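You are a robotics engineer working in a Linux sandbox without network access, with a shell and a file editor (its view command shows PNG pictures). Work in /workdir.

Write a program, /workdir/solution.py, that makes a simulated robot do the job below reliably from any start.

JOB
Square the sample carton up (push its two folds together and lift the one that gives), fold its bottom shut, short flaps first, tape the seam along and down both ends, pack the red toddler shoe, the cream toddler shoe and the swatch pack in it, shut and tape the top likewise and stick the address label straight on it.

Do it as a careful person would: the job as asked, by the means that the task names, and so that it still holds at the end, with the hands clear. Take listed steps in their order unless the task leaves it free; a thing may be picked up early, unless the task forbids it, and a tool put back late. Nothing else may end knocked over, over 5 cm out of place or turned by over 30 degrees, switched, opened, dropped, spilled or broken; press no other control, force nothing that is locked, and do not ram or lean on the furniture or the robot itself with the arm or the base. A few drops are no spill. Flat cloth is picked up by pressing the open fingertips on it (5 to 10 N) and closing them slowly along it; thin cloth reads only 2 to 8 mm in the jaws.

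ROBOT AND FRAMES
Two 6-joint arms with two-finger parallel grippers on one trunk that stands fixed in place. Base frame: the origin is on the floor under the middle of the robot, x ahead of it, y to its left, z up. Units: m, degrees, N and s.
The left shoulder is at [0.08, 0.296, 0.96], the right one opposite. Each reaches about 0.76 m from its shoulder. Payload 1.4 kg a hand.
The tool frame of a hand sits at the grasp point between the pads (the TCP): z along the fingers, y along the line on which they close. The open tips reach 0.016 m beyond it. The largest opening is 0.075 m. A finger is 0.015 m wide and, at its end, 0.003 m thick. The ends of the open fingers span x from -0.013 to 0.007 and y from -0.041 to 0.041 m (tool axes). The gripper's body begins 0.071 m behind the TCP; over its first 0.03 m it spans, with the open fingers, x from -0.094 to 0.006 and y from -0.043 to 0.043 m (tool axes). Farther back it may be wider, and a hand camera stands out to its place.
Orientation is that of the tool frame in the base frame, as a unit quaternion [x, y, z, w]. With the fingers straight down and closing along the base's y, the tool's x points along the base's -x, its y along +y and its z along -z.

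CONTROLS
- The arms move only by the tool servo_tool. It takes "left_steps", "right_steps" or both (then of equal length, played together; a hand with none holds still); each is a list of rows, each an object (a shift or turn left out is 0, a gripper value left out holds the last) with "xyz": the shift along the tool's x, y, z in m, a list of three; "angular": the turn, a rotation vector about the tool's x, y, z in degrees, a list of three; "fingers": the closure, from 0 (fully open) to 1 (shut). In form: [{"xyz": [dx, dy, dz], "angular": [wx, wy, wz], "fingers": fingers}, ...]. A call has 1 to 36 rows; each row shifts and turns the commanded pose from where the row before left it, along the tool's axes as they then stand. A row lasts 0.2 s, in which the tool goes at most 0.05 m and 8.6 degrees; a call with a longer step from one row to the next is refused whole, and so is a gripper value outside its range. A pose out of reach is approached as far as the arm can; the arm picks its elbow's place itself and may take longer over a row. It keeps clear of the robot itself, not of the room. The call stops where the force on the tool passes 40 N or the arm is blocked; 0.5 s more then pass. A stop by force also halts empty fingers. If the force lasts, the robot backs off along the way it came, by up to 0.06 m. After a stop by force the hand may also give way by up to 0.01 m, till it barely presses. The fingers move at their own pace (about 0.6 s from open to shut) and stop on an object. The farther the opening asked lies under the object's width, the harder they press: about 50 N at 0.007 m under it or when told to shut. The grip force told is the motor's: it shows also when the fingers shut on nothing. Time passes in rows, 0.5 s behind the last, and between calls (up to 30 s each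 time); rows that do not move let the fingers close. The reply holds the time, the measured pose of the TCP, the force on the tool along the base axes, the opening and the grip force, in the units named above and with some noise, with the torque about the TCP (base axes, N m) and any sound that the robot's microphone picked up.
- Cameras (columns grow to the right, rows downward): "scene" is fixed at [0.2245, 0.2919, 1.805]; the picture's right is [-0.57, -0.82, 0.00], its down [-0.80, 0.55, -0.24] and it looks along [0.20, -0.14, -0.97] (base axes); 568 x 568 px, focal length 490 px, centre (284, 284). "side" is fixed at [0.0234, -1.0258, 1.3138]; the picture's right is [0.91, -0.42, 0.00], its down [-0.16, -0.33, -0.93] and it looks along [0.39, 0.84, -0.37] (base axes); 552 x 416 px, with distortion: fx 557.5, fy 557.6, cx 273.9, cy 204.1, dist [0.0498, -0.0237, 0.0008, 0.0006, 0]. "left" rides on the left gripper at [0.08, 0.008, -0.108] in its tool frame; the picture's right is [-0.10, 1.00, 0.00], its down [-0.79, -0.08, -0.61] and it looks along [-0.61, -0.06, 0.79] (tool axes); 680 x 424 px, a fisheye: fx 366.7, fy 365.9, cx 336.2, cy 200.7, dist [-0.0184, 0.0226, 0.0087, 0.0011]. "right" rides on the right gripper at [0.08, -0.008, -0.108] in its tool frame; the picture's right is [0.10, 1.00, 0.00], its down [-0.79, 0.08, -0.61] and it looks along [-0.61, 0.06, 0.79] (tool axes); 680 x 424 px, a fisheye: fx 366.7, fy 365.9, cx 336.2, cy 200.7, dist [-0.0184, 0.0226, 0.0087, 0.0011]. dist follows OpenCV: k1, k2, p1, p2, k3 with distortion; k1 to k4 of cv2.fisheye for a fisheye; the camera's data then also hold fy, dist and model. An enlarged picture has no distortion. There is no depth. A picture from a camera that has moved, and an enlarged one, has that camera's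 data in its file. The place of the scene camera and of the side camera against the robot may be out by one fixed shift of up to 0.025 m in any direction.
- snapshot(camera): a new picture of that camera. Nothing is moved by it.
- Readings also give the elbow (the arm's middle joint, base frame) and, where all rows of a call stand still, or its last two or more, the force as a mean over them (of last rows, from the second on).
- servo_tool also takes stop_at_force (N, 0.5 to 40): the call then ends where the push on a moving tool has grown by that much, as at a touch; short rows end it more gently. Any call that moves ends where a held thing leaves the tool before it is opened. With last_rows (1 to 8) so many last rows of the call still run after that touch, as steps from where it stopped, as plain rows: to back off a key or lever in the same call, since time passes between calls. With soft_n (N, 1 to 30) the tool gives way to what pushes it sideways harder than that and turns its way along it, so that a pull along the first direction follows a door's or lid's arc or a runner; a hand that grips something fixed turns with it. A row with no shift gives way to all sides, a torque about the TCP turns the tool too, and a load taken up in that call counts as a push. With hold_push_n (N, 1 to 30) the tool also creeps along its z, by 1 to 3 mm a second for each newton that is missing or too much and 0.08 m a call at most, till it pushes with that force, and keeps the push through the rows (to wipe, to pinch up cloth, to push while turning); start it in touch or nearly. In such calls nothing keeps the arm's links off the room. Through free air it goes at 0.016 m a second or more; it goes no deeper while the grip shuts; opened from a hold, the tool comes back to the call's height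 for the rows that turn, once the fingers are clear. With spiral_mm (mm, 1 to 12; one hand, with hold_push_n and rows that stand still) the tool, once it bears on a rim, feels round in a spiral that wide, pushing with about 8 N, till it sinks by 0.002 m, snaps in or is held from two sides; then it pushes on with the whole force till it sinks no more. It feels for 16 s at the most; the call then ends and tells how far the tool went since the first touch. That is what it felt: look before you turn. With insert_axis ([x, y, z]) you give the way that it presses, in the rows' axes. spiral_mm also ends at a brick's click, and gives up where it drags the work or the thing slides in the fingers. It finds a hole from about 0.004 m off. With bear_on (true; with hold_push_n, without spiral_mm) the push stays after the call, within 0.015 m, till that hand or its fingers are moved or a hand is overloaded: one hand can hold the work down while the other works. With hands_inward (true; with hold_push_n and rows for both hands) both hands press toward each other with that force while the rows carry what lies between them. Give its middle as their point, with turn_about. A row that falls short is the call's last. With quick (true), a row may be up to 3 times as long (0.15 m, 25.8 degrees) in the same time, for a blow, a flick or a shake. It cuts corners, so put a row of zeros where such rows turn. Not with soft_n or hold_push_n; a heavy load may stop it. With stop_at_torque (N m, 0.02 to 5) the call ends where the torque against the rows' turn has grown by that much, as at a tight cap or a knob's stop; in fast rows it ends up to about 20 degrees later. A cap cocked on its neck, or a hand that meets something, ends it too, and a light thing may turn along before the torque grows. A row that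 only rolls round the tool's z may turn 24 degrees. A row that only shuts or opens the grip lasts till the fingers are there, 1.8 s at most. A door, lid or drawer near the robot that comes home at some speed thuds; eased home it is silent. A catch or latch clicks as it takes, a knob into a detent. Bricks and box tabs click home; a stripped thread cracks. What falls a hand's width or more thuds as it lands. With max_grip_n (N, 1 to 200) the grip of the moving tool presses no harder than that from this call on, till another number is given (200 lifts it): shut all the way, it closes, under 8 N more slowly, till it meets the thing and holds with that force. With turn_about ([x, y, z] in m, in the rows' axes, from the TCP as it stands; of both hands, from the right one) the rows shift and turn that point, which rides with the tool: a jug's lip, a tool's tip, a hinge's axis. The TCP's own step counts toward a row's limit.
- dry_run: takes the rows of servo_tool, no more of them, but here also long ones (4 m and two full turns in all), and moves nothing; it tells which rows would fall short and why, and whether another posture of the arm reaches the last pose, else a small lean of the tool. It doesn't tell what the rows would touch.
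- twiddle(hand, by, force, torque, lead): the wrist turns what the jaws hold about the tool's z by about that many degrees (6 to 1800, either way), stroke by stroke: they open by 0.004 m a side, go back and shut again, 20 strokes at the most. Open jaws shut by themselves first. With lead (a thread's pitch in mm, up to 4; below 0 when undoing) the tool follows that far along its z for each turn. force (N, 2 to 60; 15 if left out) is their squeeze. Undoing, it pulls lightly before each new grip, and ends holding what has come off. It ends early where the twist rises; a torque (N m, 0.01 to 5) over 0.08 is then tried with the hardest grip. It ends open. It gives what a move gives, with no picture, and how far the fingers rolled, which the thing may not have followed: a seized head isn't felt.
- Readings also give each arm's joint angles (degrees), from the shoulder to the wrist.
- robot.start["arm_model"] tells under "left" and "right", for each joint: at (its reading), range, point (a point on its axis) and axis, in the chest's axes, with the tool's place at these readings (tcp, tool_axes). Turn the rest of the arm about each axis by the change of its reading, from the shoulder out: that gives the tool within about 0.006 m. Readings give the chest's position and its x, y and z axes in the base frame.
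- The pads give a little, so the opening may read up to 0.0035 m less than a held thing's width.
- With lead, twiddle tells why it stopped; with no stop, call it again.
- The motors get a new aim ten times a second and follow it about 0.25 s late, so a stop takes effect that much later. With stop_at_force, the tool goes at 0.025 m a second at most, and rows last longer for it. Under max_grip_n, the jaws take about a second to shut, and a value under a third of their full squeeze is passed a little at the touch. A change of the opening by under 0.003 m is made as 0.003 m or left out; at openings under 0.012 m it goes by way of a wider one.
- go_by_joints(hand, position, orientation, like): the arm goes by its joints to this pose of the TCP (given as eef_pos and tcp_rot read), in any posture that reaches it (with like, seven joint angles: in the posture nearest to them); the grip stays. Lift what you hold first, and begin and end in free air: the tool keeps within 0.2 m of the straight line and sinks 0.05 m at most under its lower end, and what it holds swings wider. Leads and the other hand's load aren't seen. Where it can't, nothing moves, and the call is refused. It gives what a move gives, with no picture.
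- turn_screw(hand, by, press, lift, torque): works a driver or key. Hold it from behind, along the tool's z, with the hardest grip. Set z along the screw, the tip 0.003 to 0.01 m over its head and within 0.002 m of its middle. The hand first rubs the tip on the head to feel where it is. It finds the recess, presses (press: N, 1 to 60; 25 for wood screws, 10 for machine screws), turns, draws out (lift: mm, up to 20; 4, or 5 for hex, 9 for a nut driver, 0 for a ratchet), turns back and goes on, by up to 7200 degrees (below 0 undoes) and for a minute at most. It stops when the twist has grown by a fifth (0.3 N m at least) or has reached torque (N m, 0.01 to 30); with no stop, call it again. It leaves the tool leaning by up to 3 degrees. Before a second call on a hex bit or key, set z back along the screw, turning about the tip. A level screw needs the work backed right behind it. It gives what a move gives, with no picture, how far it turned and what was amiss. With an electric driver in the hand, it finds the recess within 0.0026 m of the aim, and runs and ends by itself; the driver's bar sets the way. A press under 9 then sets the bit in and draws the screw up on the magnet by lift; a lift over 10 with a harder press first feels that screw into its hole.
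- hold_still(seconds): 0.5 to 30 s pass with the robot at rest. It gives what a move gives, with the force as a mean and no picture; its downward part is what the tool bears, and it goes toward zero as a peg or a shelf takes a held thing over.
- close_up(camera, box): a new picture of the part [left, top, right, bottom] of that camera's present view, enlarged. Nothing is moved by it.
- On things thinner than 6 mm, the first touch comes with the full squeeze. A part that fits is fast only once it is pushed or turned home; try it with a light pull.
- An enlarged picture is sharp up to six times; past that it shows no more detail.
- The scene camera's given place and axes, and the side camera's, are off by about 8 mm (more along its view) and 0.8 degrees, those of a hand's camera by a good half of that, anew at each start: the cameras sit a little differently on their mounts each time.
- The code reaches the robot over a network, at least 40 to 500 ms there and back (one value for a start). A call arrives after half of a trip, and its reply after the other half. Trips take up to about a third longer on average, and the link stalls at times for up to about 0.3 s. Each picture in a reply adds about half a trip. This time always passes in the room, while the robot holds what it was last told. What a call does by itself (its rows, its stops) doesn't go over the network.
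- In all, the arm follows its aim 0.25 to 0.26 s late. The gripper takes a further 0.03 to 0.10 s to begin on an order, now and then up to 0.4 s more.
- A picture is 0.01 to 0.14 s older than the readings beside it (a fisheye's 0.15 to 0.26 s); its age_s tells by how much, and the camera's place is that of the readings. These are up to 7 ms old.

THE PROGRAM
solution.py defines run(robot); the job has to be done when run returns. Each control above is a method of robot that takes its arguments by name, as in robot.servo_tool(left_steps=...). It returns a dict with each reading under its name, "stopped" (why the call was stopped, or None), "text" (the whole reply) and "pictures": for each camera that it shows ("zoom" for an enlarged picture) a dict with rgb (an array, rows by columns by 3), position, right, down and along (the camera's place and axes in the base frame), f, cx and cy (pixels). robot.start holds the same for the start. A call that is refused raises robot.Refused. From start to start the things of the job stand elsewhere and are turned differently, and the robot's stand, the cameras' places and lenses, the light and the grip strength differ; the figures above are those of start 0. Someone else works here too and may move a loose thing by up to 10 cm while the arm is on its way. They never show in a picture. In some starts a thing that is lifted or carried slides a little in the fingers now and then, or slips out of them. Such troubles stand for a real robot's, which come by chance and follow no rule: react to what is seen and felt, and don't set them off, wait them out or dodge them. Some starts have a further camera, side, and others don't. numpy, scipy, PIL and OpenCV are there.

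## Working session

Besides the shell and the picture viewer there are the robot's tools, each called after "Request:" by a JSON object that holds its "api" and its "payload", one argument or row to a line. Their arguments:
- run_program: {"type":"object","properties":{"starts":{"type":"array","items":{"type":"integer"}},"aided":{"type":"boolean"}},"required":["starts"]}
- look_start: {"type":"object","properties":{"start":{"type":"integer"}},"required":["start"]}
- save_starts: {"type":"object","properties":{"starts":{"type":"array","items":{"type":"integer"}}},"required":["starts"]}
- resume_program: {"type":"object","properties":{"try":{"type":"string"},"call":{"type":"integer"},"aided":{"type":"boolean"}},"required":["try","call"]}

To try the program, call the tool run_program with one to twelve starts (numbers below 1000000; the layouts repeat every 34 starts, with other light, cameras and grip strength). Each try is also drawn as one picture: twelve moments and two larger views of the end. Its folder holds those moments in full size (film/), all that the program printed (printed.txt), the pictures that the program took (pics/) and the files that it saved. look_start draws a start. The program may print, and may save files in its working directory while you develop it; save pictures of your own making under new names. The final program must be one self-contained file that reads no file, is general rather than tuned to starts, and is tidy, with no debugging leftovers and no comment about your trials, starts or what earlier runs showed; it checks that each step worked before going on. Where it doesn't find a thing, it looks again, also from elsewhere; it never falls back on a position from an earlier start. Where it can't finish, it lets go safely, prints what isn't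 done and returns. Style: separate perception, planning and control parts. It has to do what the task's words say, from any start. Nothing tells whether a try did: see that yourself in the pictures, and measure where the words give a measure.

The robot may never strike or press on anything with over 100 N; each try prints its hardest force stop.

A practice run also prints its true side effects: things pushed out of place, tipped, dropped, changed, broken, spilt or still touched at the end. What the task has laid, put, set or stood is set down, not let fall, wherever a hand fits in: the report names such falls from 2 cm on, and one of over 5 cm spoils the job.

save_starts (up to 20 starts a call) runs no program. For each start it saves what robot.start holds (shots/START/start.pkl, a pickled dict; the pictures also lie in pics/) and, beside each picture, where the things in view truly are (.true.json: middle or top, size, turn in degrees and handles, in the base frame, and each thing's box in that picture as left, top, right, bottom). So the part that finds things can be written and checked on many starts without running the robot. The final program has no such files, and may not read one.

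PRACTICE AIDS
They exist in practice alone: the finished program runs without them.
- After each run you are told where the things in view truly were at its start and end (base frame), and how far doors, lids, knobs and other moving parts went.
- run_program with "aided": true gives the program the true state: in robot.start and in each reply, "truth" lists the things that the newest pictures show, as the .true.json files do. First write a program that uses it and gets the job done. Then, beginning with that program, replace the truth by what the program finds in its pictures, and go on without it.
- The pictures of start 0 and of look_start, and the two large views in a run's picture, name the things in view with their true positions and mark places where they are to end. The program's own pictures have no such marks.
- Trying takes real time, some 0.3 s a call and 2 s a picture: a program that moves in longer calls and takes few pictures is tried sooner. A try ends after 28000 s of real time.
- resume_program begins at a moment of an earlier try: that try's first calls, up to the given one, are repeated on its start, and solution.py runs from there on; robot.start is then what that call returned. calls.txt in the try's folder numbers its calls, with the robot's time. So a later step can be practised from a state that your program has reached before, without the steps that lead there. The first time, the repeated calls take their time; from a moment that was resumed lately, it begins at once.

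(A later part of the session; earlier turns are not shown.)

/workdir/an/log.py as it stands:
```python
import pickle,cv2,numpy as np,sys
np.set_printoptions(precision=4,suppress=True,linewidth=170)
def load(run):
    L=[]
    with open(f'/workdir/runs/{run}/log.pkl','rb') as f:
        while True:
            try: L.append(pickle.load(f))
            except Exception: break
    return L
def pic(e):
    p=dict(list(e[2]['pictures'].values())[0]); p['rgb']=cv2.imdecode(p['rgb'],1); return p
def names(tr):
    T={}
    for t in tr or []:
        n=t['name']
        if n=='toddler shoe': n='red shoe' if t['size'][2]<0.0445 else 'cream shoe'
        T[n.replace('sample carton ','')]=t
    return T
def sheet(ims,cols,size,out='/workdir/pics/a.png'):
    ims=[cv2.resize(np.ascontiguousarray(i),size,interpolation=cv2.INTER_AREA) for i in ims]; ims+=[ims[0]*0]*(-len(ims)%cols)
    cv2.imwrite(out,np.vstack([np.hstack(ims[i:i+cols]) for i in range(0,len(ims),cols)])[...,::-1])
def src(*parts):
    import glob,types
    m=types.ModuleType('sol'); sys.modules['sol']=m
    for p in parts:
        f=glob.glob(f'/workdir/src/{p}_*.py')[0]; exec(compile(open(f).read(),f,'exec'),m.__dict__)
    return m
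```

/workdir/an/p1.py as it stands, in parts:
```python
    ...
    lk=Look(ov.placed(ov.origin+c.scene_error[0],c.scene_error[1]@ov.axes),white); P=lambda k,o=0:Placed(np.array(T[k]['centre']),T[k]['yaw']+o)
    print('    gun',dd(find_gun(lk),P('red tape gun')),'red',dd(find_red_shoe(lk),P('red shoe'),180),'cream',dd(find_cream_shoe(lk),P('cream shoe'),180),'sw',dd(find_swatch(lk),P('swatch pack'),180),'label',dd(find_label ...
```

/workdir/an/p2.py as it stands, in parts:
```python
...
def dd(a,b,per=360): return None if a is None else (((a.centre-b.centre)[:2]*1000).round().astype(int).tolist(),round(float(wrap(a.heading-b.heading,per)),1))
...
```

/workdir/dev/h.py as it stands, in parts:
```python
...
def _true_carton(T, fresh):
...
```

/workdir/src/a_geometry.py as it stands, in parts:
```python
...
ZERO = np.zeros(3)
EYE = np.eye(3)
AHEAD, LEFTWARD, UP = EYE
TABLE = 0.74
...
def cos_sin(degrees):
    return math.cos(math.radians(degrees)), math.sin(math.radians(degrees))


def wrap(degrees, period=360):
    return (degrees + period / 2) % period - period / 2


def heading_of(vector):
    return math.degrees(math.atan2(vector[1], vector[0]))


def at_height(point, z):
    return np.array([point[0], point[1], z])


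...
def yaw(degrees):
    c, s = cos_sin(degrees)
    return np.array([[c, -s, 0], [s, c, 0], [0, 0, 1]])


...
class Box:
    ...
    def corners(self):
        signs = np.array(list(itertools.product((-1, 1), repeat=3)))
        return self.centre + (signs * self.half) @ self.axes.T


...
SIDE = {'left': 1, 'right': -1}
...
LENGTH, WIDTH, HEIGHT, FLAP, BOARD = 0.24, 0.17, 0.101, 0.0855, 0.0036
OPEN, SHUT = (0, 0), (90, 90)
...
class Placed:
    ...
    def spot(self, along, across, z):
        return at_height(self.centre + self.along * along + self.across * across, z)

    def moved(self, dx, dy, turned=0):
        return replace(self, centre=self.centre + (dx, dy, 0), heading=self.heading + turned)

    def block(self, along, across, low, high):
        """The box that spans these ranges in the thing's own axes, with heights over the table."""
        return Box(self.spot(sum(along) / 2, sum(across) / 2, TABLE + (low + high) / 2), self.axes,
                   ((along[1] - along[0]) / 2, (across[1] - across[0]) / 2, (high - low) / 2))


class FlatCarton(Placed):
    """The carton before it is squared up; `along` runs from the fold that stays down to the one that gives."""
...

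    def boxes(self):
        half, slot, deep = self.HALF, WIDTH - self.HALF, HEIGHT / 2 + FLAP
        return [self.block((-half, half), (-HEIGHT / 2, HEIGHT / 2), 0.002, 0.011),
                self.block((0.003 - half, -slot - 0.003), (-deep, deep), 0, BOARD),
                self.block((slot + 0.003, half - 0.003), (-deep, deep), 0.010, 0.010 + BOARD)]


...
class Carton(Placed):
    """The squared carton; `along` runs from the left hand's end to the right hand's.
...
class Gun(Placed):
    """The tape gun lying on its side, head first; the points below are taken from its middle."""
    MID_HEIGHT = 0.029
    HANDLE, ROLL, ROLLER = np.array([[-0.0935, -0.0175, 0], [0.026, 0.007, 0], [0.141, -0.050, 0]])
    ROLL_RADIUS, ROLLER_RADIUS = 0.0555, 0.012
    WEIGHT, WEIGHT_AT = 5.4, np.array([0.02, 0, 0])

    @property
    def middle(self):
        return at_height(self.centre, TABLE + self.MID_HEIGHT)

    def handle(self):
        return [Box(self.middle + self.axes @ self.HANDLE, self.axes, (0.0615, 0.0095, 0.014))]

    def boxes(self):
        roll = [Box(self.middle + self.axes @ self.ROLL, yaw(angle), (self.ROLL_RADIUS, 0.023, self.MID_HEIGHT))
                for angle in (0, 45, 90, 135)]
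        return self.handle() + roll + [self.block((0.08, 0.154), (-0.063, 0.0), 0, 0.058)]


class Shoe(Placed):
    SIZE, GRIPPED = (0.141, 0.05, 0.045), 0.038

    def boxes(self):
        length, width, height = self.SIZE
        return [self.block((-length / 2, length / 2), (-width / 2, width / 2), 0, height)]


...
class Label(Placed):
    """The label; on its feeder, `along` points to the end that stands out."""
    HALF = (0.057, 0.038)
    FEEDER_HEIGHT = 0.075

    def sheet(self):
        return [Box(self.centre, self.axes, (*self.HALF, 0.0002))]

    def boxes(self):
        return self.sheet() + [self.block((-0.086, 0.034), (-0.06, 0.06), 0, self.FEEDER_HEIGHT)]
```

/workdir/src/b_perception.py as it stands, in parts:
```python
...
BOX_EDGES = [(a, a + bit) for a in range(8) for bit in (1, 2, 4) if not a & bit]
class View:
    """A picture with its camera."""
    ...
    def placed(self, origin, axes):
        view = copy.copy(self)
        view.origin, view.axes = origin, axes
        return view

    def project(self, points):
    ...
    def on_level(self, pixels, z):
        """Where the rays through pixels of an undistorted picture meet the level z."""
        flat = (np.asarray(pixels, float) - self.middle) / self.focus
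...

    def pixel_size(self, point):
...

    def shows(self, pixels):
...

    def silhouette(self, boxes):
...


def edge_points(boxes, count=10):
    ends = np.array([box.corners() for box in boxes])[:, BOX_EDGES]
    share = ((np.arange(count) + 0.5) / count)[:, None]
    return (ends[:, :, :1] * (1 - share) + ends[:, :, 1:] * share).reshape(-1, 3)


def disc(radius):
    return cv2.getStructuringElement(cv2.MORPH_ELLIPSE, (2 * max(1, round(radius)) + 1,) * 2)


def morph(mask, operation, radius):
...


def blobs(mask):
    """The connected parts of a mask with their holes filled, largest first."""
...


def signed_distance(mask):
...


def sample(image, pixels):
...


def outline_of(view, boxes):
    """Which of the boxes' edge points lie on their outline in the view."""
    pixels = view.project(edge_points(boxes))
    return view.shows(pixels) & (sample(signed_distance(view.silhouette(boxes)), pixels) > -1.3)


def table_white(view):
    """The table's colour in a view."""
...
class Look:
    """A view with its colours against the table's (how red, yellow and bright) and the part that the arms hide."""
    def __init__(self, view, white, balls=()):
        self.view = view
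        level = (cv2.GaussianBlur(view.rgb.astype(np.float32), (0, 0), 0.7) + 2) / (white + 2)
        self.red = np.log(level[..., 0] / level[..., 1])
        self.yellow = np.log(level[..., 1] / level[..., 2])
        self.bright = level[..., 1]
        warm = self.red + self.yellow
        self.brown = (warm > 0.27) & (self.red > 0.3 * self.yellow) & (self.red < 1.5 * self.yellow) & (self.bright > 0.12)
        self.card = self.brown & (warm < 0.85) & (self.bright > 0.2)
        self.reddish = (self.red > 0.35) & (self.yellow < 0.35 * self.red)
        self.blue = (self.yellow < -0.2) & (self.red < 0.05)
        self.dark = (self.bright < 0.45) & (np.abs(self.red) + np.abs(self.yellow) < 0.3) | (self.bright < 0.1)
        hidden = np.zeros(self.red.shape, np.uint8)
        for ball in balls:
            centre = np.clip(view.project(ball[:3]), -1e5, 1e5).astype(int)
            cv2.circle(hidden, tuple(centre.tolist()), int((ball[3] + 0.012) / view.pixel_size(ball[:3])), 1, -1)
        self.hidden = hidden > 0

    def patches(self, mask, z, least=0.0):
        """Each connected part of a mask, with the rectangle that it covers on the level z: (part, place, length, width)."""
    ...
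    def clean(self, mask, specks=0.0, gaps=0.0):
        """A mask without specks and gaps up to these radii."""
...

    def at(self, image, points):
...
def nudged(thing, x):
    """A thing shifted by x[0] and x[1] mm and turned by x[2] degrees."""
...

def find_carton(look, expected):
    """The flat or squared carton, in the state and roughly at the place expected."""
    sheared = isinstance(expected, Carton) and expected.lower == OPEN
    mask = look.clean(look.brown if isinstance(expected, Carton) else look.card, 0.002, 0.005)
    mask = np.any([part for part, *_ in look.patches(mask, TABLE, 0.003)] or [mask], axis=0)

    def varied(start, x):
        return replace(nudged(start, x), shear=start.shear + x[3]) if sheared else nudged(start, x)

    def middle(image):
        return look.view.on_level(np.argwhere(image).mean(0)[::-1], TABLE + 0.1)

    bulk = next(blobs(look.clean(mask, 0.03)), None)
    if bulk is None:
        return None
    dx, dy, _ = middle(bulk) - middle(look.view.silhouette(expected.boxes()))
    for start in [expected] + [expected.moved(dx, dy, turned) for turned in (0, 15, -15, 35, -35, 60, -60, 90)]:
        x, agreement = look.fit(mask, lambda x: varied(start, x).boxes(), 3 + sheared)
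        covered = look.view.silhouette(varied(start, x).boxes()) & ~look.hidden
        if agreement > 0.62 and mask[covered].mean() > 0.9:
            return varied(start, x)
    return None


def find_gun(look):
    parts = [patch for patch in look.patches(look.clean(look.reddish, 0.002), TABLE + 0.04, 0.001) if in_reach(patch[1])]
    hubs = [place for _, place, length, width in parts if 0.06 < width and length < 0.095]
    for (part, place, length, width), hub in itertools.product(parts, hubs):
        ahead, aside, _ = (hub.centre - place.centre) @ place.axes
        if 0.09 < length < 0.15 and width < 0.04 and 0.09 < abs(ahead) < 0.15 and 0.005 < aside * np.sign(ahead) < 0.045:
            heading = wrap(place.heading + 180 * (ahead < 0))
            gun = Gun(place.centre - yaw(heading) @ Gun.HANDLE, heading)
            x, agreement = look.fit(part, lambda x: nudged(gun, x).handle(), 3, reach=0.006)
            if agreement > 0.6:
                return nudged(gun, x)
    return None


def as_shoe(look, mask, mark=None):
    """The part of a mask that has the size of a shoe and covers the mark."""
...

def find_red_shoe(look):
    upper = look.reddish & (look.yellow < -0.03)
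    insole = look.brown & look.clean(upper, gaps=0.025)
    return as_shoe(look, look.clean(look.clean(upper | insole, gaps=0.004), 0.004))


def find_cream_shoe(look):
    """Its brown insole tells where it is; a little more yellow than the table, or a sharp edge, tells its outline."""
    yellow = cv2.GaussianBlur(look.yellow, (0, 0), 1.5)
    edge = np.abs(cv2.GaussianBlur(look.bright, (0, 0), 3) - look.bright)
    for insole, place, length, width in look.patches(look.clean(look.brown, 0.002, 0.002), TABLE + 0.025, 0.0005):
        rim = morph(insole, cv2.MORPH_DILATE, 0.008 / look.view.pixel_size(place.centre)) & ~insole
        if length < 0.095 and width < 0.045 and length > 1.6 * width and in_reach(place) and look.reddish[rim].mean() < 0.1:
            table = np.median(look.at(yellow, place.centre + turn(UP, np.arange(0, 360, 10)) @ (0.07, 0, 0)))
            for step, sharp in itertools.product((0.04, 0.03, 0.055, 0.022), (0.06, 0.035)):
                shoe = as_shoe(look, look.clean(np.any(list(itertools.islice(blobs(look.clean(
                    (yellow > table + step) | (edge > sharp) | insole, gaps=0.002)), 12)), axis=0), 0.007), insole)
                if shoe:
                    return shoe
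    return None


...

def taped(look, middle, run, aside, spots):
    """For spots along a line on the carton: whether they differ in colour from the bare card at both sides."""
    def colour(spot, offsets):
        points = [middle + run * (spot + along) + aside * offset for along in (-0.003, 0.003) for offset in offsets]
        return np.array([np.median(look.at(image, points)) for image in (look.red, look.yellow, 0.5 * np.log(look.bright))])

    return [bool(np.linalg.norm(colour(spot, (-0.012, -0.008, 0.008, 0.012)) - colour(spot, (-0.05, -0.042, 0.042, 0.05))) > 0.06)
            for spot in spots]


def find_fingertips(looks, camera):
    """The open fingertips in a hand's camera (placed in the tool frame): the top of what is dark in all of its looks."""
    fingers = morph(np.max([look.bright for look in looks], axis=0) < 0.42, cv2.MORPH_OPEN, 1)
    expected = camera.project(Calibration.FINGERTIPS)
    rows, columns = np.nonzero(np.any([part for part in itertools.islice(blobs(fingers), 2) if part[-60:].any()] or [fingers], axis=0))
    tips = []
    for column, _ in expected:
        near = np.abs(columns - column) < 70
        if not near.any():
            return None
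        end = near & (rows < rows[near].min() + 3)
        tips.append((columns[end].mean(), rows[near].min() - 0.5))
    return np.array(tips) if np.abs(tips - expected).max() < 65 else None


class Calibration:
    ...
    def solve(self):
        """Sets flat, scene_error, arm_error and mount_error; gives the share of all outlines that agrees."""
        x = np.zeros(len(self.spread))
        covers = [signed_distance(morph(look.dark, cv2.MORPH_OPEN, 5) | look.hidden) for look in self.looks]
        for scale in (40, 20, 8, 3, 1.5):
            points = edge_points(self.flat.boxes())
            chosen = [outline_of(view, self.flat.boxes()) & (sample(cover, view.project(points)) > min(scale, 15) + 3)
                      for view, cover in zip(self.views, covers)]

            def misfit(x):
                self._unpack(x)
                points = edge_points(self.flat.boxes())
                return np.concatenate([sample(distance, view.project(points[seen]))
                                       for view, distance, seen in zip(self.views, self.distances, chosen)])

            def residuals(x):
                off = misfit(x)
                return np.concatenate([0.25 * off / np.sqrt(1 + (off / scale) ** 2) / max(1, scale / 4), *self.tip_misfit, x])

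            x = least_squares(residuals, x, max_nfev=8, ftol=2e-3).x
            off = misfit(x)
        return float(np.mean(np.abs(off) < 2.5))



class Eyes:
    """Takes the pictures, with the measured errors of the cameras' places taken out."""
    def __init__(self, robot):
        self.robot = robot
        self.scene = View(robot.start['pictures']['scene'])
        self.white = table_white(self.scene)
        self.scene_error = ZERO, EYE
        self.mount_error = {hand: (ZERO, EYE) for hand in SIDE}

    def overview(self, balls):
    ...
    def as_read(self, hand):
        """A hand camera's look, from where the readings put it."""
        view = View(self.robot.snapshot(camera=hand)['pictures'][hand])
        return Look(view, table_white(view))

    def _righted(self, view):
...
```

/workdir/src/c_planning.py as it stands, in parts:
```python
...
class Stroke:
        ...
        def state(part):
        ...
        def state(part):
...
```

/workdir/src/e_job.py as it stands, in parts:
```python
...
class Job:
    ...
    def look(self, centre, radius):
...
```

View /workdir/pics/a.png

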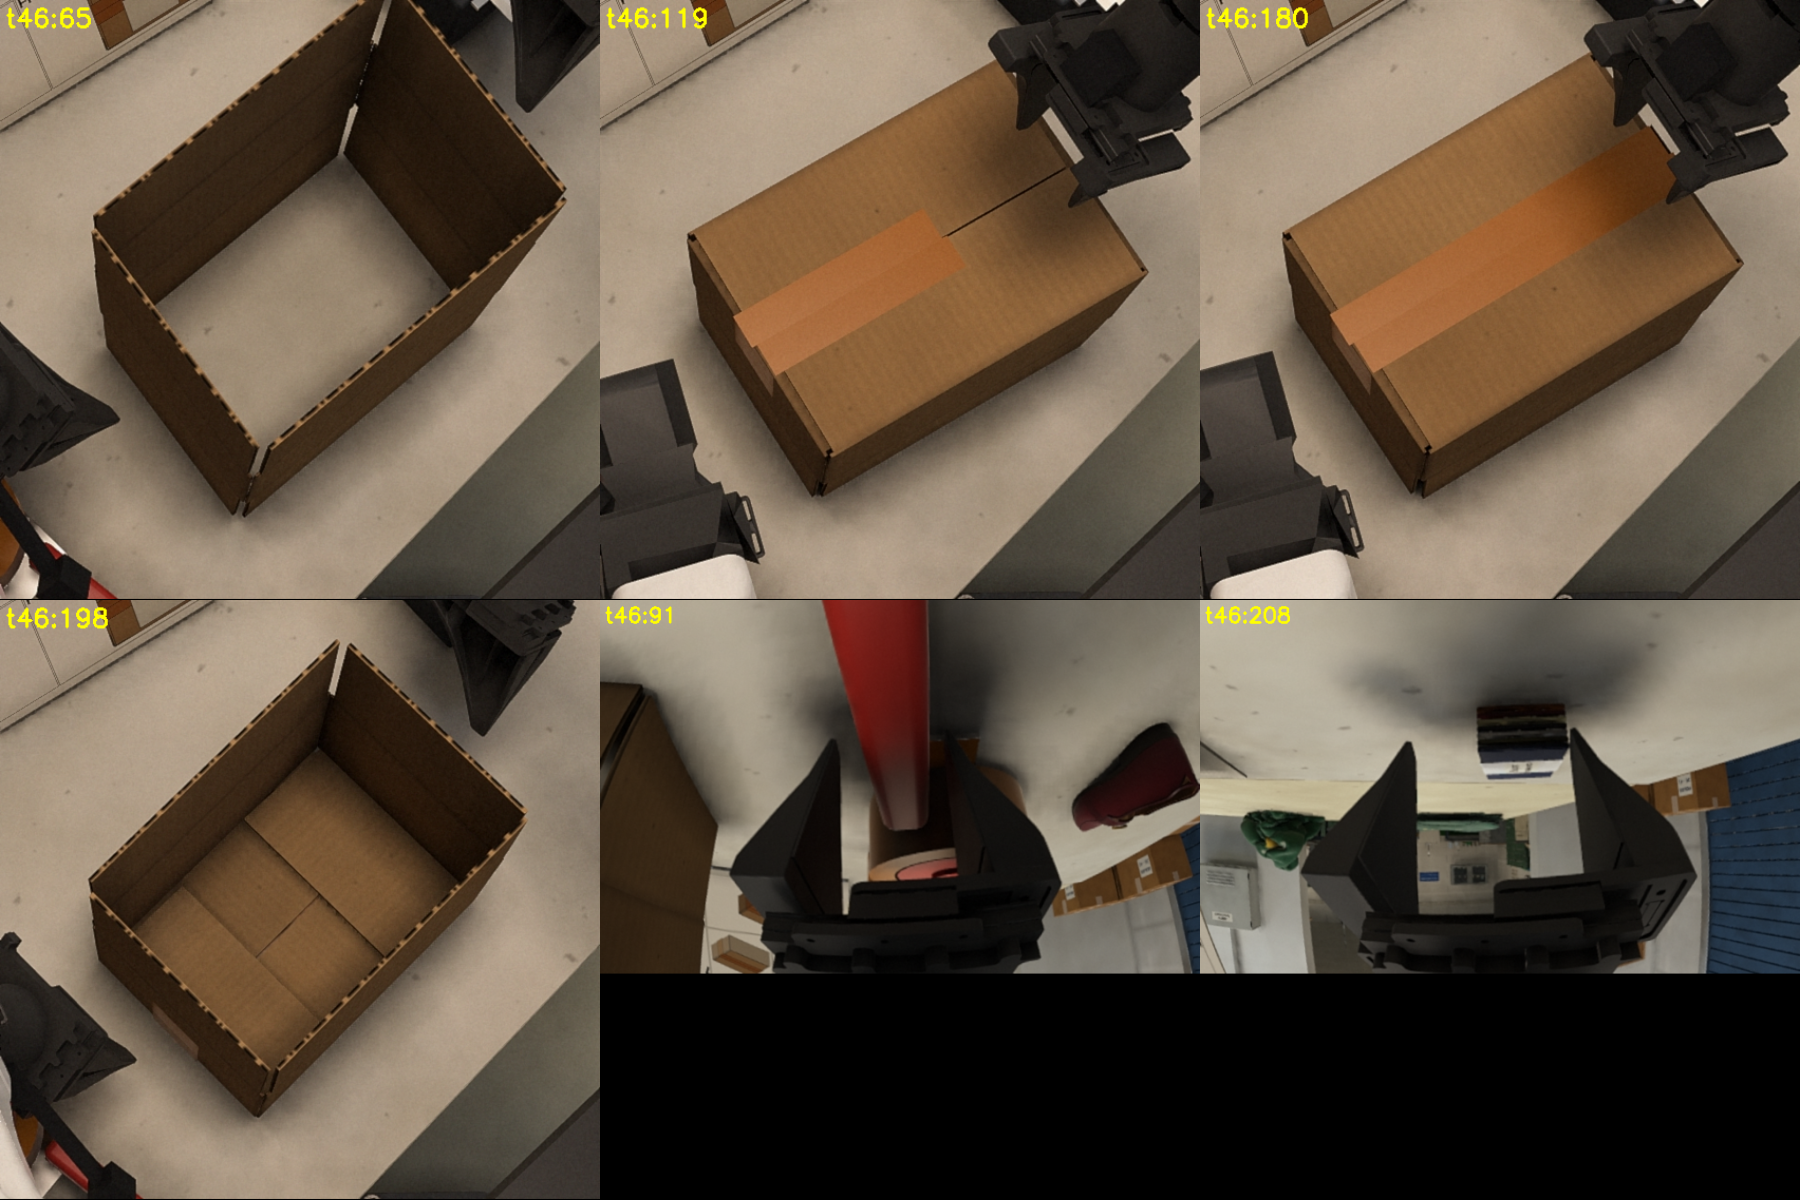

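```bash
cd /workdir/an && python3 - <<'E'
import pickle,glob,numpy as np
P=[(int(f.split('/')[-2]),np.round(pickle.load(open(f,'rb'))['pictures']['scene']['position'],2).tolist()) for f in glob.glob('/workdir/shots/*/start.pkl')]
print(sorted(P))
E
cat > p3.py <<'E'
from p2 import *
L=load(sys.argv[1]); ov=View(pic(L[int(sys.argv[2])])); lk=Look(View(pic(L[int(sys.argv[2])+1])),table_white(ov))
g=lambda m:np.repeat((np.clip(m,0,1)*255).astype(np.uint8)[...,None],3,2)
t=names(L[int(sys.argv[2])][2]['truth'])['red shoe']; c=lk.view.project(t['centre']).astype(int); s=np.s_[max(c[1]-130,0):c[1]+130,max(c[0]-130,0):c[0]+130]
upper = lk.reddish & (lk.yellow < -0.03); insole = lk.brown & lk.clean(upper, gaps=0.025); m=lk.clean(lk.clean(upper | insole, gaps=0.004), 0.004)
print([(p[2],p[3]) for p in lk.patches(m,TABLE+.02,.002)], np.percentile(lk.yellow[s][lk.reddish[s]],[5,25,50,75,95]))
sheet([lk.view.rgb[s],g(lk.reddish[s]),g(upper[s]),g(m[s])],4,(300,300))
E
python3 p3.py 038_start39 34; cat p1.py | head -40
```

```text
[(0, [0.22, 0.29, 1.8]), (1, [0.76, 0.05, 2.18]), (2, [0.54, -0.11, 1.85]), (3, [0.08, 0.19, 2.16]), (4, [0.36, 0.09, 1.86]), (5, [0.31, 0.0, 1.87]), (6, [-0.02, 0.15, 1.82]), (7, [0.24, 0.21, 1.82]), (8, [0.14, 0.34, 1.82]), (9, [0.02, 0.11, 1.8]), (10, [0.17, 0.28, 1.75]), (11, [0.2, 0.27, 1.79]), (12, [-0.06, 0.28, 2.14]), (13, [0.18, 0.26, 1.83]), (14, [0.26, 0.2, 1.82]), (15, [0.21, -0.04, 1.87]), (16, [0.19, 0.17, 1.84]), (17, [0.18, 0.09, 1.83]), (18, [0.26, 0.31, 1.83]), (19, [0.54, -0.07, 1.85]), (20, [0.33, 0.11, 1.86]), (21, [0.2, 0.33, 1.83]), (22, [0.13, 0.06, 1.87]), (23, [-0.04, 0.23, 2.1]), (24, [0.36, -0.2, 1.81]), (25, [0.2, 0.21, 1.8]), (26, [0.18, 0.12, 1.81]), (27, [-0.02, 0.32, 2.13]), (28, [0.19, 0.02, 1.83]), (29, [0.24, -0.03, 1.83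]), (30, [0.09, 0.15, 1.86]), (31, [0.14, -0.2, 1.81]), (32, [0.22, 0.22, 1.83]), (33, [0.59, 0.07, 2.21])]
[(0.08529949188232422, 0.048779212951660156)] [-0.2491 -0.1782 -0.1385 -0.0829  0.0888]
from log import *
import time
globals().update({k:v for k,v in src('a','b').__dict__.items() if k[0]!='_'})
def flat_truth(T):
    a,b=np.array(T['left wall']['centre']),np.array(T['back wall']['centre']); hd=(heading_of(b-a)+T['inside']['yaw'])/2
    return FlatCarton(((a+yaw(hd)[:,0]*.12)+(b-yaw(hd)[:,0]*.085))/2,hd)
def dd(a,b,per=360): return None if a is None else (((a.centre-b.centre)[:2]*1000).round().astype(int).tolist(),round(float(wrap(a.heading-b.heading,per)),1))
if __name__=='__main__':
  for st in (5,12,27,33):
    L=load(f'036_start{st}'); T={}
    for e in L: T.update(names(e[2].get('truth')))
    ft=flat_truth(T); H={'left':[],'right':[]}; k=0; t0=time.time()
    for i,e in enumerate(L):
        if 'time' in e[2]: r=e[2]
        if e[0]=='snapshot' and e[1]['camera']=='scene': ov=View(pic(e)); white=table_white(ov)
        if e[0]=='close_up' and i<5: sl=Look(View(pic(e)),white)
        if e[0]=='snapshot' and e[1]['camera']!='scene':
            k+=1; h=e[1]['camera']
            if (k+1)//2 in (3,5,7,8): v=View(pic(e)); H[h].append((Look(v,table_white(v)),np.delete(r[h+'_joint angles'],2)))
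    f=find_flat_carton(sl); c=Calibration(f,sl,H); a=c.solve(); print(st,dd(f,ft),'->',dd(c.flat,ft),round(a,2),(c.scene_error[0]*1000).round(),round(time.time()-t0,1))
    for h in SIDE:
        o,sh=c.arm_error[h]; q=np.delete(L[0][2][h+'_joint angles'],2); q2=np.array([20,25,92,63,90,20.])
        print('   ',h,o.round(1),(sh*1000).round(),'tcp err',[((forward(h,q+o)[0]+sh-forward(h,q)[0])*1000).round() for q in (q,q2)],c.tips[h] is not None)
    lk=Look(ov.placed(ov.origin+c.scene_error[0],c.scene_error[1]@ov.axes),white); P=lambda k,o=0:Placed(np.array(T[k]['centre']),T[k]['yaw']+o)
    print('    gun',dd(find_gun(lk),P('red tape gun')),'red',dd(find_red_shoe(lk),P('red shoe'),180),'cream',dd(find_cream_shoe(lk),P('cream shoe'),180),'sw',dd(find_swatch(lk),P('swatch pack'),180),'label',dd(find_label_on_feeder(lk),P('address label',-90)),np.round(find_table_edge(lk),3),round(time.time()-t0,1))
```

View /workdir/pics/a.png

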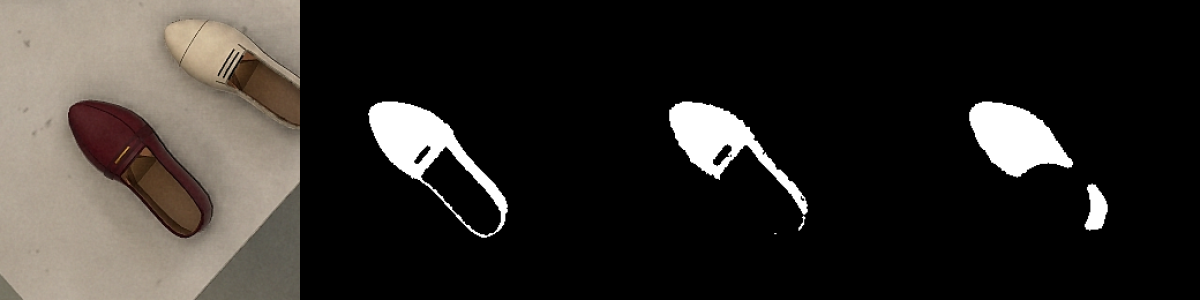

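```bash
cd /workdir && cat > an/ed.py <<'E'
import glob
def ed(part,*pairs):
    f=glob.glob(f'/workdir/src/{part}_*.py')[0] if len(part)==1 else '/workdir/'+part; s=open(f).read()
    for a,b in zip(pairs[::2],pairs[1::2]):
        if isinstance(a,tuple):
            assert s.count(a[0])==1,(s.count(a[0]),a[0]); i=s.index(a[0]); j=s.index(a[1],i+1) if a[1] else len(s); s=s[:i]+b+s[j:]
        else:
            assert s.count(a)==1,(s.count(a),a); s=s.replace(a,b)
    open(f,'w').write(s)
E
git init -q . 2>/dev/null; printf 'runs\nshots\npics\n__pycache__\nstart0\n' > .gitignore; git add -A >/dev/null; git -c user.name=a -c user.email=a@b commit -qm ctx5; cd an; python3 - <<'E'
from ed import ed
ed('a','[[-0.0935, -0.0175, 0]','[[-0.0868, -0.0175, 0]',
'''    def boxes(self):
        side, tube =''','''    def flattened(self):
        """The lying carton as it would be if it fell flat."""
        return FlatCarton(self.spot(WIDTH / 2 * (1 + cos_sin(self.shear)[1]), 0, TABLE), self.heading)

    def hollow(self):
        """The room between the walls and the open flaps."""
        return self.block((-LENGTH / 2, LENGTH / 2), (-WIDTH / 2, WIDTH / 2), 0, self.rim + FLAP - TABLE)

    def boxes(self):
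        side, tube =''',
'''    MID_HEIGHT = 0.029
''','''    MID_HEIGHT, GRIPPED, SQUEEZE = 0.029, 0.021, 200
''',
"SIZE, GRIPPED = (0.141, 0.05, 0.045), 0.038","SIZE, GRIPPED, SQUEEZE = (0.141, 0.05, 0.045), 0.038, 22",
'''    HALF = (0.057, 0.038)
''','''    HALF, GRIPPED, SQUEEZE = (0.057, 0.038), 0.0, 200
''')
ed('b',('def find_carton(look','def find_gun'),'''def find_carton(look, *states):
    """The flat or squared carton, in that one of the states which fits best; their places need only be rough."""
    mask = look.clean(look.card if isinstance(states[0], FlatCarton) else look.brown, 0.002, 0.005)
    mask &= np.any([part for part, *_ in look.patches(mask, TABLE, 0.003)] or [mask], axis=0)
    bulk = next(blobs(look.clean(next(blobs(mask), mask), 0.03)), None)
    if bulk is None:
        return None

    def middle(image):
        return look.view.on_level(np.argwhere(image).mean(0)[::-1], TABLE + 0.1)

    def fit(start):
        sheared = isinstance(start, Carton) and start.lower == OPEN and start.upper != SHUT

        def varied(x):
            return replace(nudged(start, x), shear=start.shear + x[3]) if sheared else nudged(start, x)

        x, agreement = look.fit(mask, lambda x: varied(x).boxes(), 3 + sheared)
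        covered = look.view.silhouette(varied(x).boxes()) & ~look.hidden
        return agreement * (agreement > 0.62 and mask[covered].mean() > 0.9 and top_agrees(look, varied(x))), varied(x)

    offsets = [(middle(bulk) - middle(look.view.silhouette(state.boxes())))[:2] for state in states]
    for share, turned in [(0, 0)] + [(1, turned) for turned in (0, 15, -15, 35, -35, 60, -60, 90)]:
        agreement, carton = max((fit(state.moved(*offset * share, turned)) for state, offset in zip(states, offsets)), key=lambda found: found[0])
        if agreement:
            return carton
    return None


def top_agrees(look, carton):
    """With one end shut, a lying carton has nearly the outline of a standing one; its top is plain, theirs taped or hollow."""
    if isinstance(carton, FlatCarton) or {carton.upper, carton.lower} != {OPEN, SHUT}:
        return True
    top = at_height(carton.centre, TABLE + WIDTH + 2 * BOARD if carton.lying else TABLE + HEIGHT + FLAP)
    spots = [carton.spot(along, across, top[2]) for along in np.linspace(-0.11, 0.11, 23) for across in np.linspace(-0.04, 0.04, 5)]
    shaded = np.percentile(look.at(look.bright, spots), 70) < 0.25
    has_tape = np.mean(taped(look, carton, top[2])) > 0.3
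    if carton.lying:
        return not shaded and not has_tape
    return has_tape or carton.upper == OPEN


def taped(look, carton, z):
    """For each twelfth of the carton's middle line, from left to right: whether it is redder than the card at both sides."""
    def redness(along, offsets):
        points = [carton.spot(along + step, offset, z) for step in (-0.003, 0, 0.003) for offset in offsets]
        return np.median(look.at(look.red - 0.5 * look.yellow, points))

    return [redness(along, (-0.014, -0.008, 0.008, 0.014)) > redness(along, (-0.04, -0.034, 0.034, 0.04)) + 0.05
            for along in (np.arange(12) - 5.5) * LENGTH / 12]


''',
('def find_red_shoe','def find_cream_shoe'),'''def find_red_shoe(look):
    insoles = look.brown, look.brown & look.clean(look.reddish, gaps=0.025)
    return next(filter(None, (as_shoe(look, look.clean(look.clean(look.reddish | insole, gaps=0.004), 0.004)) for insole in insoles)), None)


''',
('def taped(look, middle','def find_fingertips'),'',
'''        return float(np.mean(np.abs(off) < 2.5))



''','''        return float(np.mean(np.abs(off) < 2.5))


''',
'''        self.mount_error = {hand: (ZERO, EYE) for hand in SIDE}
''','''        self.mount_error, self.hand_white = {}, {}
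''',
'''        return Look(view, table_white(view))
''','''        self.hand_white[hand] = table_white(view)
        return Look(view, self.hand_white[hand])

    def from_above(self, hand, pose, read_pose):
        """A hand camera's look, redrawn as if that camera looked straight down."""
        (tcp, axes), (read_tcp, read_axes), (slide, twist) = pose, read_pose, self.mount_error[hand]
        view = View(self.robot.snapshot(camera=hand)['pictures'][hand])
        view = view.placed(tcp + axes @ (read_axes.T @ (view.origin - read_tcp) + slide), axes @ twist @ read_axes.T @ view.axes)
        down = View(dict(rgb=view.rgb, position=view.origin, right=-LEFTWARD, down=-AHEAD, along=-UP, f=420, cx=360, cy=360))
        pixels = view.project(down.on_level(np.indices((720, 720)).T, TABLE))
        down.rgb = cv2.remap(view.rgb, pixels.astype(np.float32), None, cv2.INTER_LINEAR)
        return Look(down, self.hand_white[hand])
''')
E
cat > p4.py <<'E'
from p2 import *
def looks(run):
    L=load(run); T={}; white=None
    m=re.search(r'CAL \S+ \[(.*?)\]',open(f'/workdir/runs/{run}/trace.txt').read())
    for i,e in enumerate(L):
        F=names(e[2].get('truth')); T.update(F)
        if e[0]=='snapshot' and e[1]['camera']=='scene': white=table_white(View(pic(e)))
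        if e[0]=='close_up': yield i,(lambda e=e,w=white:Look(View(pic(e)),w)),_true_carton(T,F)
if __name__=='__main__':
  for run,S in (('038_start46',{65:(OPEN,OPEN),119:(SHUT,OPEN),128:(SHUT,OPEN),180:(SHUT,OPEN),189:(OPEN,SHUT,True),198:(OPEN,SHUT)}),('038_start39',{64:(OPEN,OPEN)}),('038_start37',{66:(OPEN,OPEN)}),('038_start34',{62:(OPEN,OPEN)})):
    for i,lk,c in looks(run):
        if i not in S: continue
        lk=lk(); t=Carton(c[1],wrap(heading_of(c[2][:,0])+90,180)-90,*S[i]); t0=time.time(); f=find_carton(lk,t); print(run,i,dd(f,t),f and round(f.shear),c[3],round(time.time()-t0,1))
        f=f or t; z=TABLE+(.177 if f.lying else .187)
        g=lambda im,a,o:np.median(lk.at(im,[f.spot(a,b,z) for b in o])); A=(np.arange(12)-5.5)*.02
        if i>100:
          for im in (lk.red,lk.yellow): print('    ',np.round([g(im,a,(-.014,-.008,.008,.014))-g(im,a,(-.04,-.034,.034,.04)) for a in A],2))
          print('     bright',np.percentile(lk.at(lk.bright,[f.spot(a,b,z) for a in np.linspace(-.11,.11,23) for b in np.linspace(-.04,.04,5)]),[10,30,50,70,90]).round(2))
E
python3 p4.py
```

```text
bash: git: command not found
bash: git: command not found
Traceback (most recent call last):
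  File "/workdir/an/p4.py", line 11, in <module>
    for i,lk,c in looks(run):
                  ~~~~~^^^^^
  File "/workdir/an/p4.py", line 8, in looks
    if e[0]=='close_up': yield i,(lambda e=e,w=white:Look(View(pic(e)),w)),_true_carton(T,F)
                                                                           ^^^^^^^^^^^^
NameError: name '_true_carton' is not defined
```

```bash
cd /workdir/an && sed -i 's/^from p2 import \*/from p2 import *\nfrom p2 import _true_carton/' p4.py && python3 p4.py
```

```text
038_start46 65 None None 85.7 0.9
038_start46 119 ([9, -8], -1.5) 0 91.2 0.1
     [ 0.09  0.08  0.1   0.1   0.12  0.14  0.14 -0.    0.01 -0.   -0.02 -0.02]
     [-0.01  0.    0.02  0.04  0.07  0.11  0.15 -0.03  0.   -0.   -0.02 -0.02]
     bright [0.31 0.46 0.54 0.56 0.6 ]
038_start46 128 ([9, -12], -0.3) 0 91.2 0.1
     [ 0.03  0.04  0.07  0.09  0.12  0.14  0.15 -0.   -0.01  0.    0.    0.  ]
     [-0.12 -0.08 -0.03 -0.01  0.06  0.11  0.16 -0.   -0.02 -0.01 -0.01 -0.01]
     bright [0.49 0.53 0.55 0.57 0.64]
038_start46 180 ([8, -8], -2.4) 0 91.1 0.1
     [0.09 0.08 0.08 0.1  0.13 0.14 0.16 0.17 0.2  0.25 0.25 0.23]
     [-0.01 -0.    0.01  0.04  0.09  0.12  0.14  0.2   0.3   0.53  0.55  0.44]
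     bright [0.3  0.46 0.52 0.56 0.6 ]
038_start46 189 ([7, -8], -1.7) 0 91.1 0.1
     [-0.    0.01  0.01  0.   -0.    0.    0.    0.   -0.01 -0.02  0.01  0.  ]
     [-0.01  0.   -0.01 -0.01 -0.01  0.    0.02 -0.01  0.02 -0.   -0.   -0.01]
     bright [0.53 0.54 0.55 0.55 0.56]
038_start46 198 ([8, -8], -1.0) 0 91.1 0.1
     [-0.   -0.   -0.    0.   -0.01 -0.01 -0.01 -0.01 -0.01 -0.02  0.03  0.01]
     [-0.    0.01  0.01 -0.   -0.01  0.02  0.03 -0.01 -0.02 -0.06 -0.01 -0.03]
     bright [0.12 0.27 0.41 0.46 0.48]
038_start39 64 None None 82.9 0.7
038_start37 66 None None 77.6 0.9
038_start34 62 None None 80.6 0.9
```

```bash
cd /workdir/an && cat > p5.py <<'E'
from p4 import *
ims=[]
for run,k in (('038_start46',65),('038_start39',64),('038_start37',66),('038_start34',62)):
    for i,lk,c in looks(run):
        if i!=k: continue
        lk=lk(); t=Carton(c[1],wrap(heading_of(c[2][:,0])+90,180)-90)
        mask=lk.clean(lk.brown,.002,.005); x,a=lk.fit(mask,lambda x:replace(nudged(t,x),shear=x[3]).boxes(),4); f=replace(nudged(t,x),shear=x[3]); print(x,a,mask[lk.view.silhouette(f.boxes())].mean())
        im=lk.view.rgb.copy(); im[mask,2]=160
        for p in lk.view.project(edge_points(f.boxes()))[outline_of(lk.view,f.boxes())]: cv2.circle(im,tuple(np.round(p).astype(int).tolist()),2,(0,255,0),-1)
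        ims.append(im)
sheet(ims,4,(450,450))
E
python3 p5.py
```

```text
[  6.9065 -10.275    0.3903  -1.362 ] 0.7657657657657657 0.8462461452200729
[ 1.2173 14.0005  0.962  -8.526 ] 0.7528735632183908 0.8219571163426785
[-13.2716   7.0208   0.3981 -11.7091] 0.6920731707317073 0.872796504369538
[ -4.2316 -12.3008  -0.35   -10.8685] 0.69375 0.8162041892236614
```

View /workdir/pics/a.png

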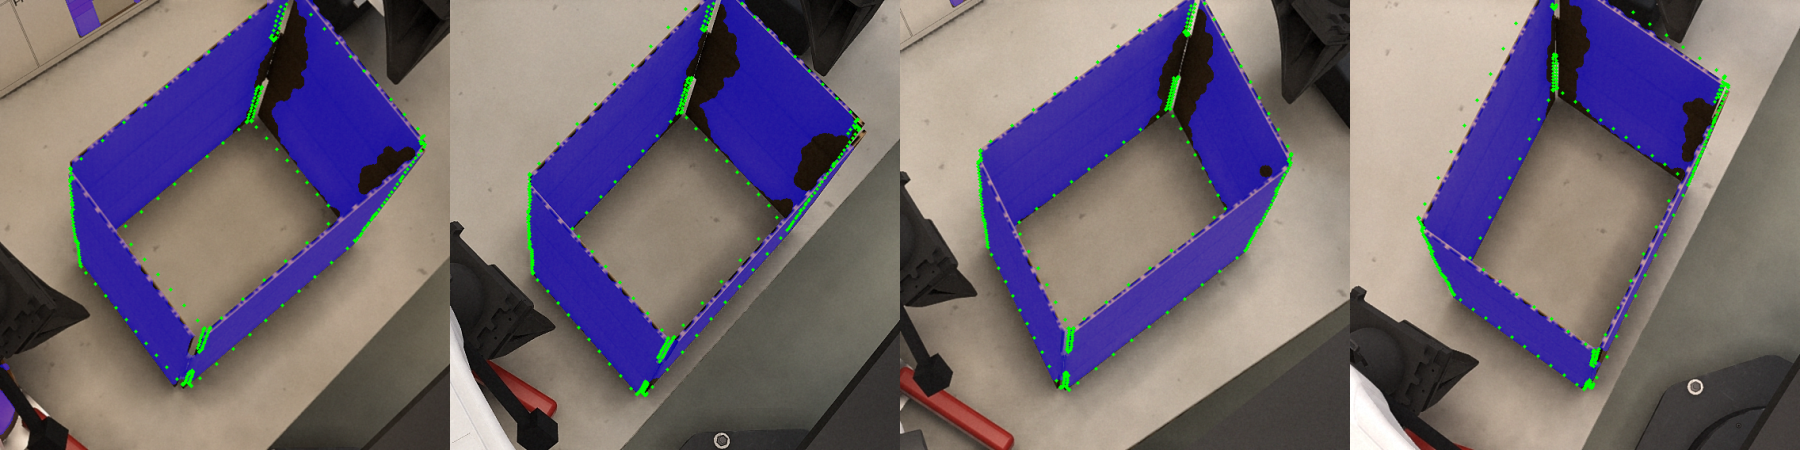

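```bash
cd /workdir/an && python3 - <<'E'
from ed import ed
ed('b',('def edge_points','def disc'),'''def edge_points(boxes, count=10):
    """Points along the boxes' edges, leaving out the very short ones."""
    ends = np.array([box.corners() for box in boxes])[:, BOX_EDGES].reshape(-1, 2, 3)
    ends = ends[np.linalg.norm(ends[:, 0] - ends[:, 1], axis=1) > 0.012]
    share = ((np.arange(count) + 0.5) / count)[:, None]
    return (ends[:, :1] * (1 - share) + ends[:, 1:] * share).reshape(-1, 3)


''',
"& (self.bright > 0.12)\n","& (self.bright > 0.045)\n",
'''    return view.shows(pixels) & (sample(signed_distance(view.silhouette(boxes)), pixels) > -1.3)
''','''    silhouette = morph(view.silhouette(boxes), cv2.MORPH_CLOSE, 0.005 / view.pixel_size(boxes[0].centre))
    return view.shows(pixels) & (sample(signed_distance(silhouette), pixels) > -1.3)
''',
('def taped','def find_gun'),'''def taped(look, carton, z):
    """For each twelfth of the carton's middle line, from left to right: whether its colour differs from the card's beside it."""
    def colour(along, offsets):
        points = [carton.spot(along + step, offset, z) for step in (-0.003, 0, 0.003) for offset in offsets]
        return np.median([look.at(look.red, points), look.at(look.yellow, points)], axis=1)

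    return [np.linalg.norm(colour(along, (-0.014, -0.008, 0.008, 0.014)) - colour(along, (-0.04, -0.034, 0.034, 0.04))) > 0.05
            for along in (np.arange(12) - 5.5) * LENGTH / 12]


''',
('    top = at_height(carton.centre, TABLE + WIDTH','    if carton.lying:\n        return not shaded'),
'''    z = TABLE + (WIDTH + 2 * BOARD if carton.lying else HEIGHT + FLAP)
    spots = [carton.spot(along, across, z) for along in np.linspace(-0.11, 0.11, 23) for across in np.linspace(-0.075, 0.04, 6)]
    darker, brighter = np.percentile(look.at(look.bright, spots)[look.at(look.hidden, spots) < 0.5], (15, 85))
    shaded, has_tape = darker < 0.45 * brighter, np.mean(taped(look, carton, z)) > 0.4
''')
E
python3 p5.py; python3 p4.py | grep start; for r in 39 46 37 34; do python3 p2.py 038_start$r; done; python3 p5.py >/dev/null
```

```text
[  8.228  -10.2807  -1.2339  -2.3369] 0.8484848484848485 0.9514625736847959
[-0.8669 13.0963 -0.3757 -7.0803] 0.952054794520548 0.9562101434536557
[-13.936    8.0099  -0.3735 -12.3134] 1.0 0.9699538039736094
[ -6.1135  -9.6825  -0.2571 -12.1067] 0.8014184397163121 0.9421090387374462
038_start46 65 ([8, -10], -1.2) -2 85.7 0.1
038_start46 119 ([10, -7], -1.1) 0 91.2 0.1
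038_start46 128 ([9, -12], 0.2) 0 91.2 0.1
038_start46 180 ([8, -6], -1.9) 0 91.1 0.1
038_start46 189 ([6, -7], -1.3) 0 91.1 0.1
038_start46 198 ([9, -10], -1.7) 0 91.1 0.1
038_start39 64 ([-1, 13], -0.4) -7 82.9 0.1
038_start37 66 ([-14, 8], -0.4) -12 77.6 0.1
038_start34 62 ([-6, -10], -0.3) -12 80.6 0.2
([-1, 14], -0.2) ([6, 2], -0.2) 0.7290322580645161 {'left': array([-1.6324, -2.3675, -2.116 ]), 'right': array([ 0.8511,  1.1744, -5.8472])}
([-15, 8], -0.3) ([1, 5], -0.0) 0.699288256227758 {'left': array([-1.4312,  1.1741, -2.3592]), 'right': array([-2.3305,  3.7847,  1.3109])}
([-7, -13], -0.8) ([5, -7], -1.1) 0.6476462196861626 {'left': array([ 5.8855,  2.9683, -3.4729]), 'right': array([-0.8873,  3.1913,  4.6428])}Traceback (most recent call last):
  File "/workdir/an/p2.py", line 20, in <module>
    f,sl,H,ft=survey(sys.argv[1]); c=Calibration(f,sl,H); a=c.solve(); print(dd(f,ft),dd(c.flat,ft),a,{h:c.mount_error[h][0]*1000 for h in SIDE}); ims=[]
                                     ~~~~~~~~~~~^^^^^^^^
  File "/workdir/src/b_perception.py", line 370, in __init__
    self._unpack(np.zeros(len(self.spread)))
    ~~~~~~~~~~~~^^^^^^^^^^^^^^^^^^^^^^^^^^^^
  File "/workdir/src/b_perception.py", line 380, in _unpack
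    self.flat = self.start.moved(*flat)
                ^^^^^^^^^^^^^^^^
AttributeError: 'NoneType' object has no attribute 'moved'
```

```bash
cd /workdir/an && python3 - <<'E'
from p4 import *
from p2 import _true_carton
for run in ('038_start39','038_start34'):
    L=load(run); T={}
    for e in L[:34]: T.update(names(e[2].get('truth')))
    c=_true_carton(T,T); R=yaw(heading_of(c[2][:,0])); print(c[3],c[1])
    for k,t in T.items():
        if 'wall' in k or 'flap' in k: print(k,((np.array(t['centre'])-at_height(c[1],TABLE))@R*1000).round(1),np.array(t['size'])*1000,round(wrap(t['yaw']-heading_of(c[2][:,0]),90),1),t.get('now'),((np.array(t.get('pivot',ZERO))-at_height(c[1],TABLE))@R*1000).round(1) if 'pivot' in t else '')
    break
E
```

```text
2.0 [ 0.4811 -0.1257  0.747 ]Traceback (most recent call last):
  File "<stdin>", line 8, in <module>
KeyError: 'size'
```

```bash
cd /workdir/an && python3 - <<'E'
from p4 import *
from p2 import _true_carton
for run in ('038_start39','038_start34'):
    L=load(run); T={}
    for e in L[:34]: T.update(names(e[2].get('truth')))
    c=_true_carton(T,T); R=yaw(heading_of(c[2][:,0])); print(c[3],c[1],c[0])
    for k,t in T.items():
        if 'wall' in k or 'flap' in k: print(k,{a:((np.array(t[a])-at_height(c[1],TABLE))@R*1000).round(1).tolist() for a in ('centre','pivot') if a in t},t.get('size'),t.get('now'))
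    break
L=load('038_start46'); v=View(pic(L[2])); lk=Look(v,table_white(v))
mask = lk.clean(lk.card, 0.002, 0.005)
for _, place, length, width in lk.patches(lk.clean(mask, 0.02), TABLE + 0.01, 0.05):
    for hh in (0,180):
        flat=FlatCarton(place.centre,place.heading+hh); print(length,width,lk.fit(mask, lambda x: nudged(flat, x).boxes(), 3))
E
```

```text
2.0 [ 0.4811 -0.1257  0.747 ] 0.0016014540940373942
front bottom flap {'centre': [-85.3, -94.3, 2.0], 'pivot': [-85.5, -50.3, 2.0]} None 0.0
left bottom flap {'centre': [-120.5, -90.2, 9.0], 'pivot': [-120.6, -47.2, 9.0]} None 0.0
back bottom flap {'centre': [84.7, -94.0, 12.0], 'pivot': [84.6, -51.0, 12.0]} None 0.0
right bottom flap {'centre': [119.6, -90.1, 5.0], 'pivot': [120.5, -47.0, 5.0]} None -0.0
left wall {'centre': [-119.8, -0.2, 9.0], 'pivot': [-34.7, 0.0, 10.0]} None 2.0
back wall {'centre': [85.3, 0.1, 12.0], 'pivot': [205.3, 0.2, 10.0]} None 178.0
right wall {'centre': [120.3, -0.0, 5.0], 'pivot': [35.3, -0.2, 3.0]} None 2.0
front top flap {'centre': [-85.2, 93.7, 2.0], 'pivot': [-85.1, 50.7, 2.0]} None 0.0
left top flap {'centre': [-120.1, 89.8, 9.0], 'pivot': [-120.0, 46.8, 9.0]} None 0.0
back top flap {'centre': [84.9, 94.1, 12.0], 'pivot': [85.0, 51.1, 12.0]} None 0.0
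right top flap {'centre': [120.0, 90.0, 5.0], 'pivot': [120.1, 47.0, 5.0]} None -0.0
0.4217576599121094 0.2779873046875 (array([-2.9409,  4.733 , -0.1059]), np.float64(0.6742424242424242))
0.4217576599121094 0.2779873046875 (array([-2.8067,  4.4243, -0.1223]), np.float64(0.5789473684210527))
```

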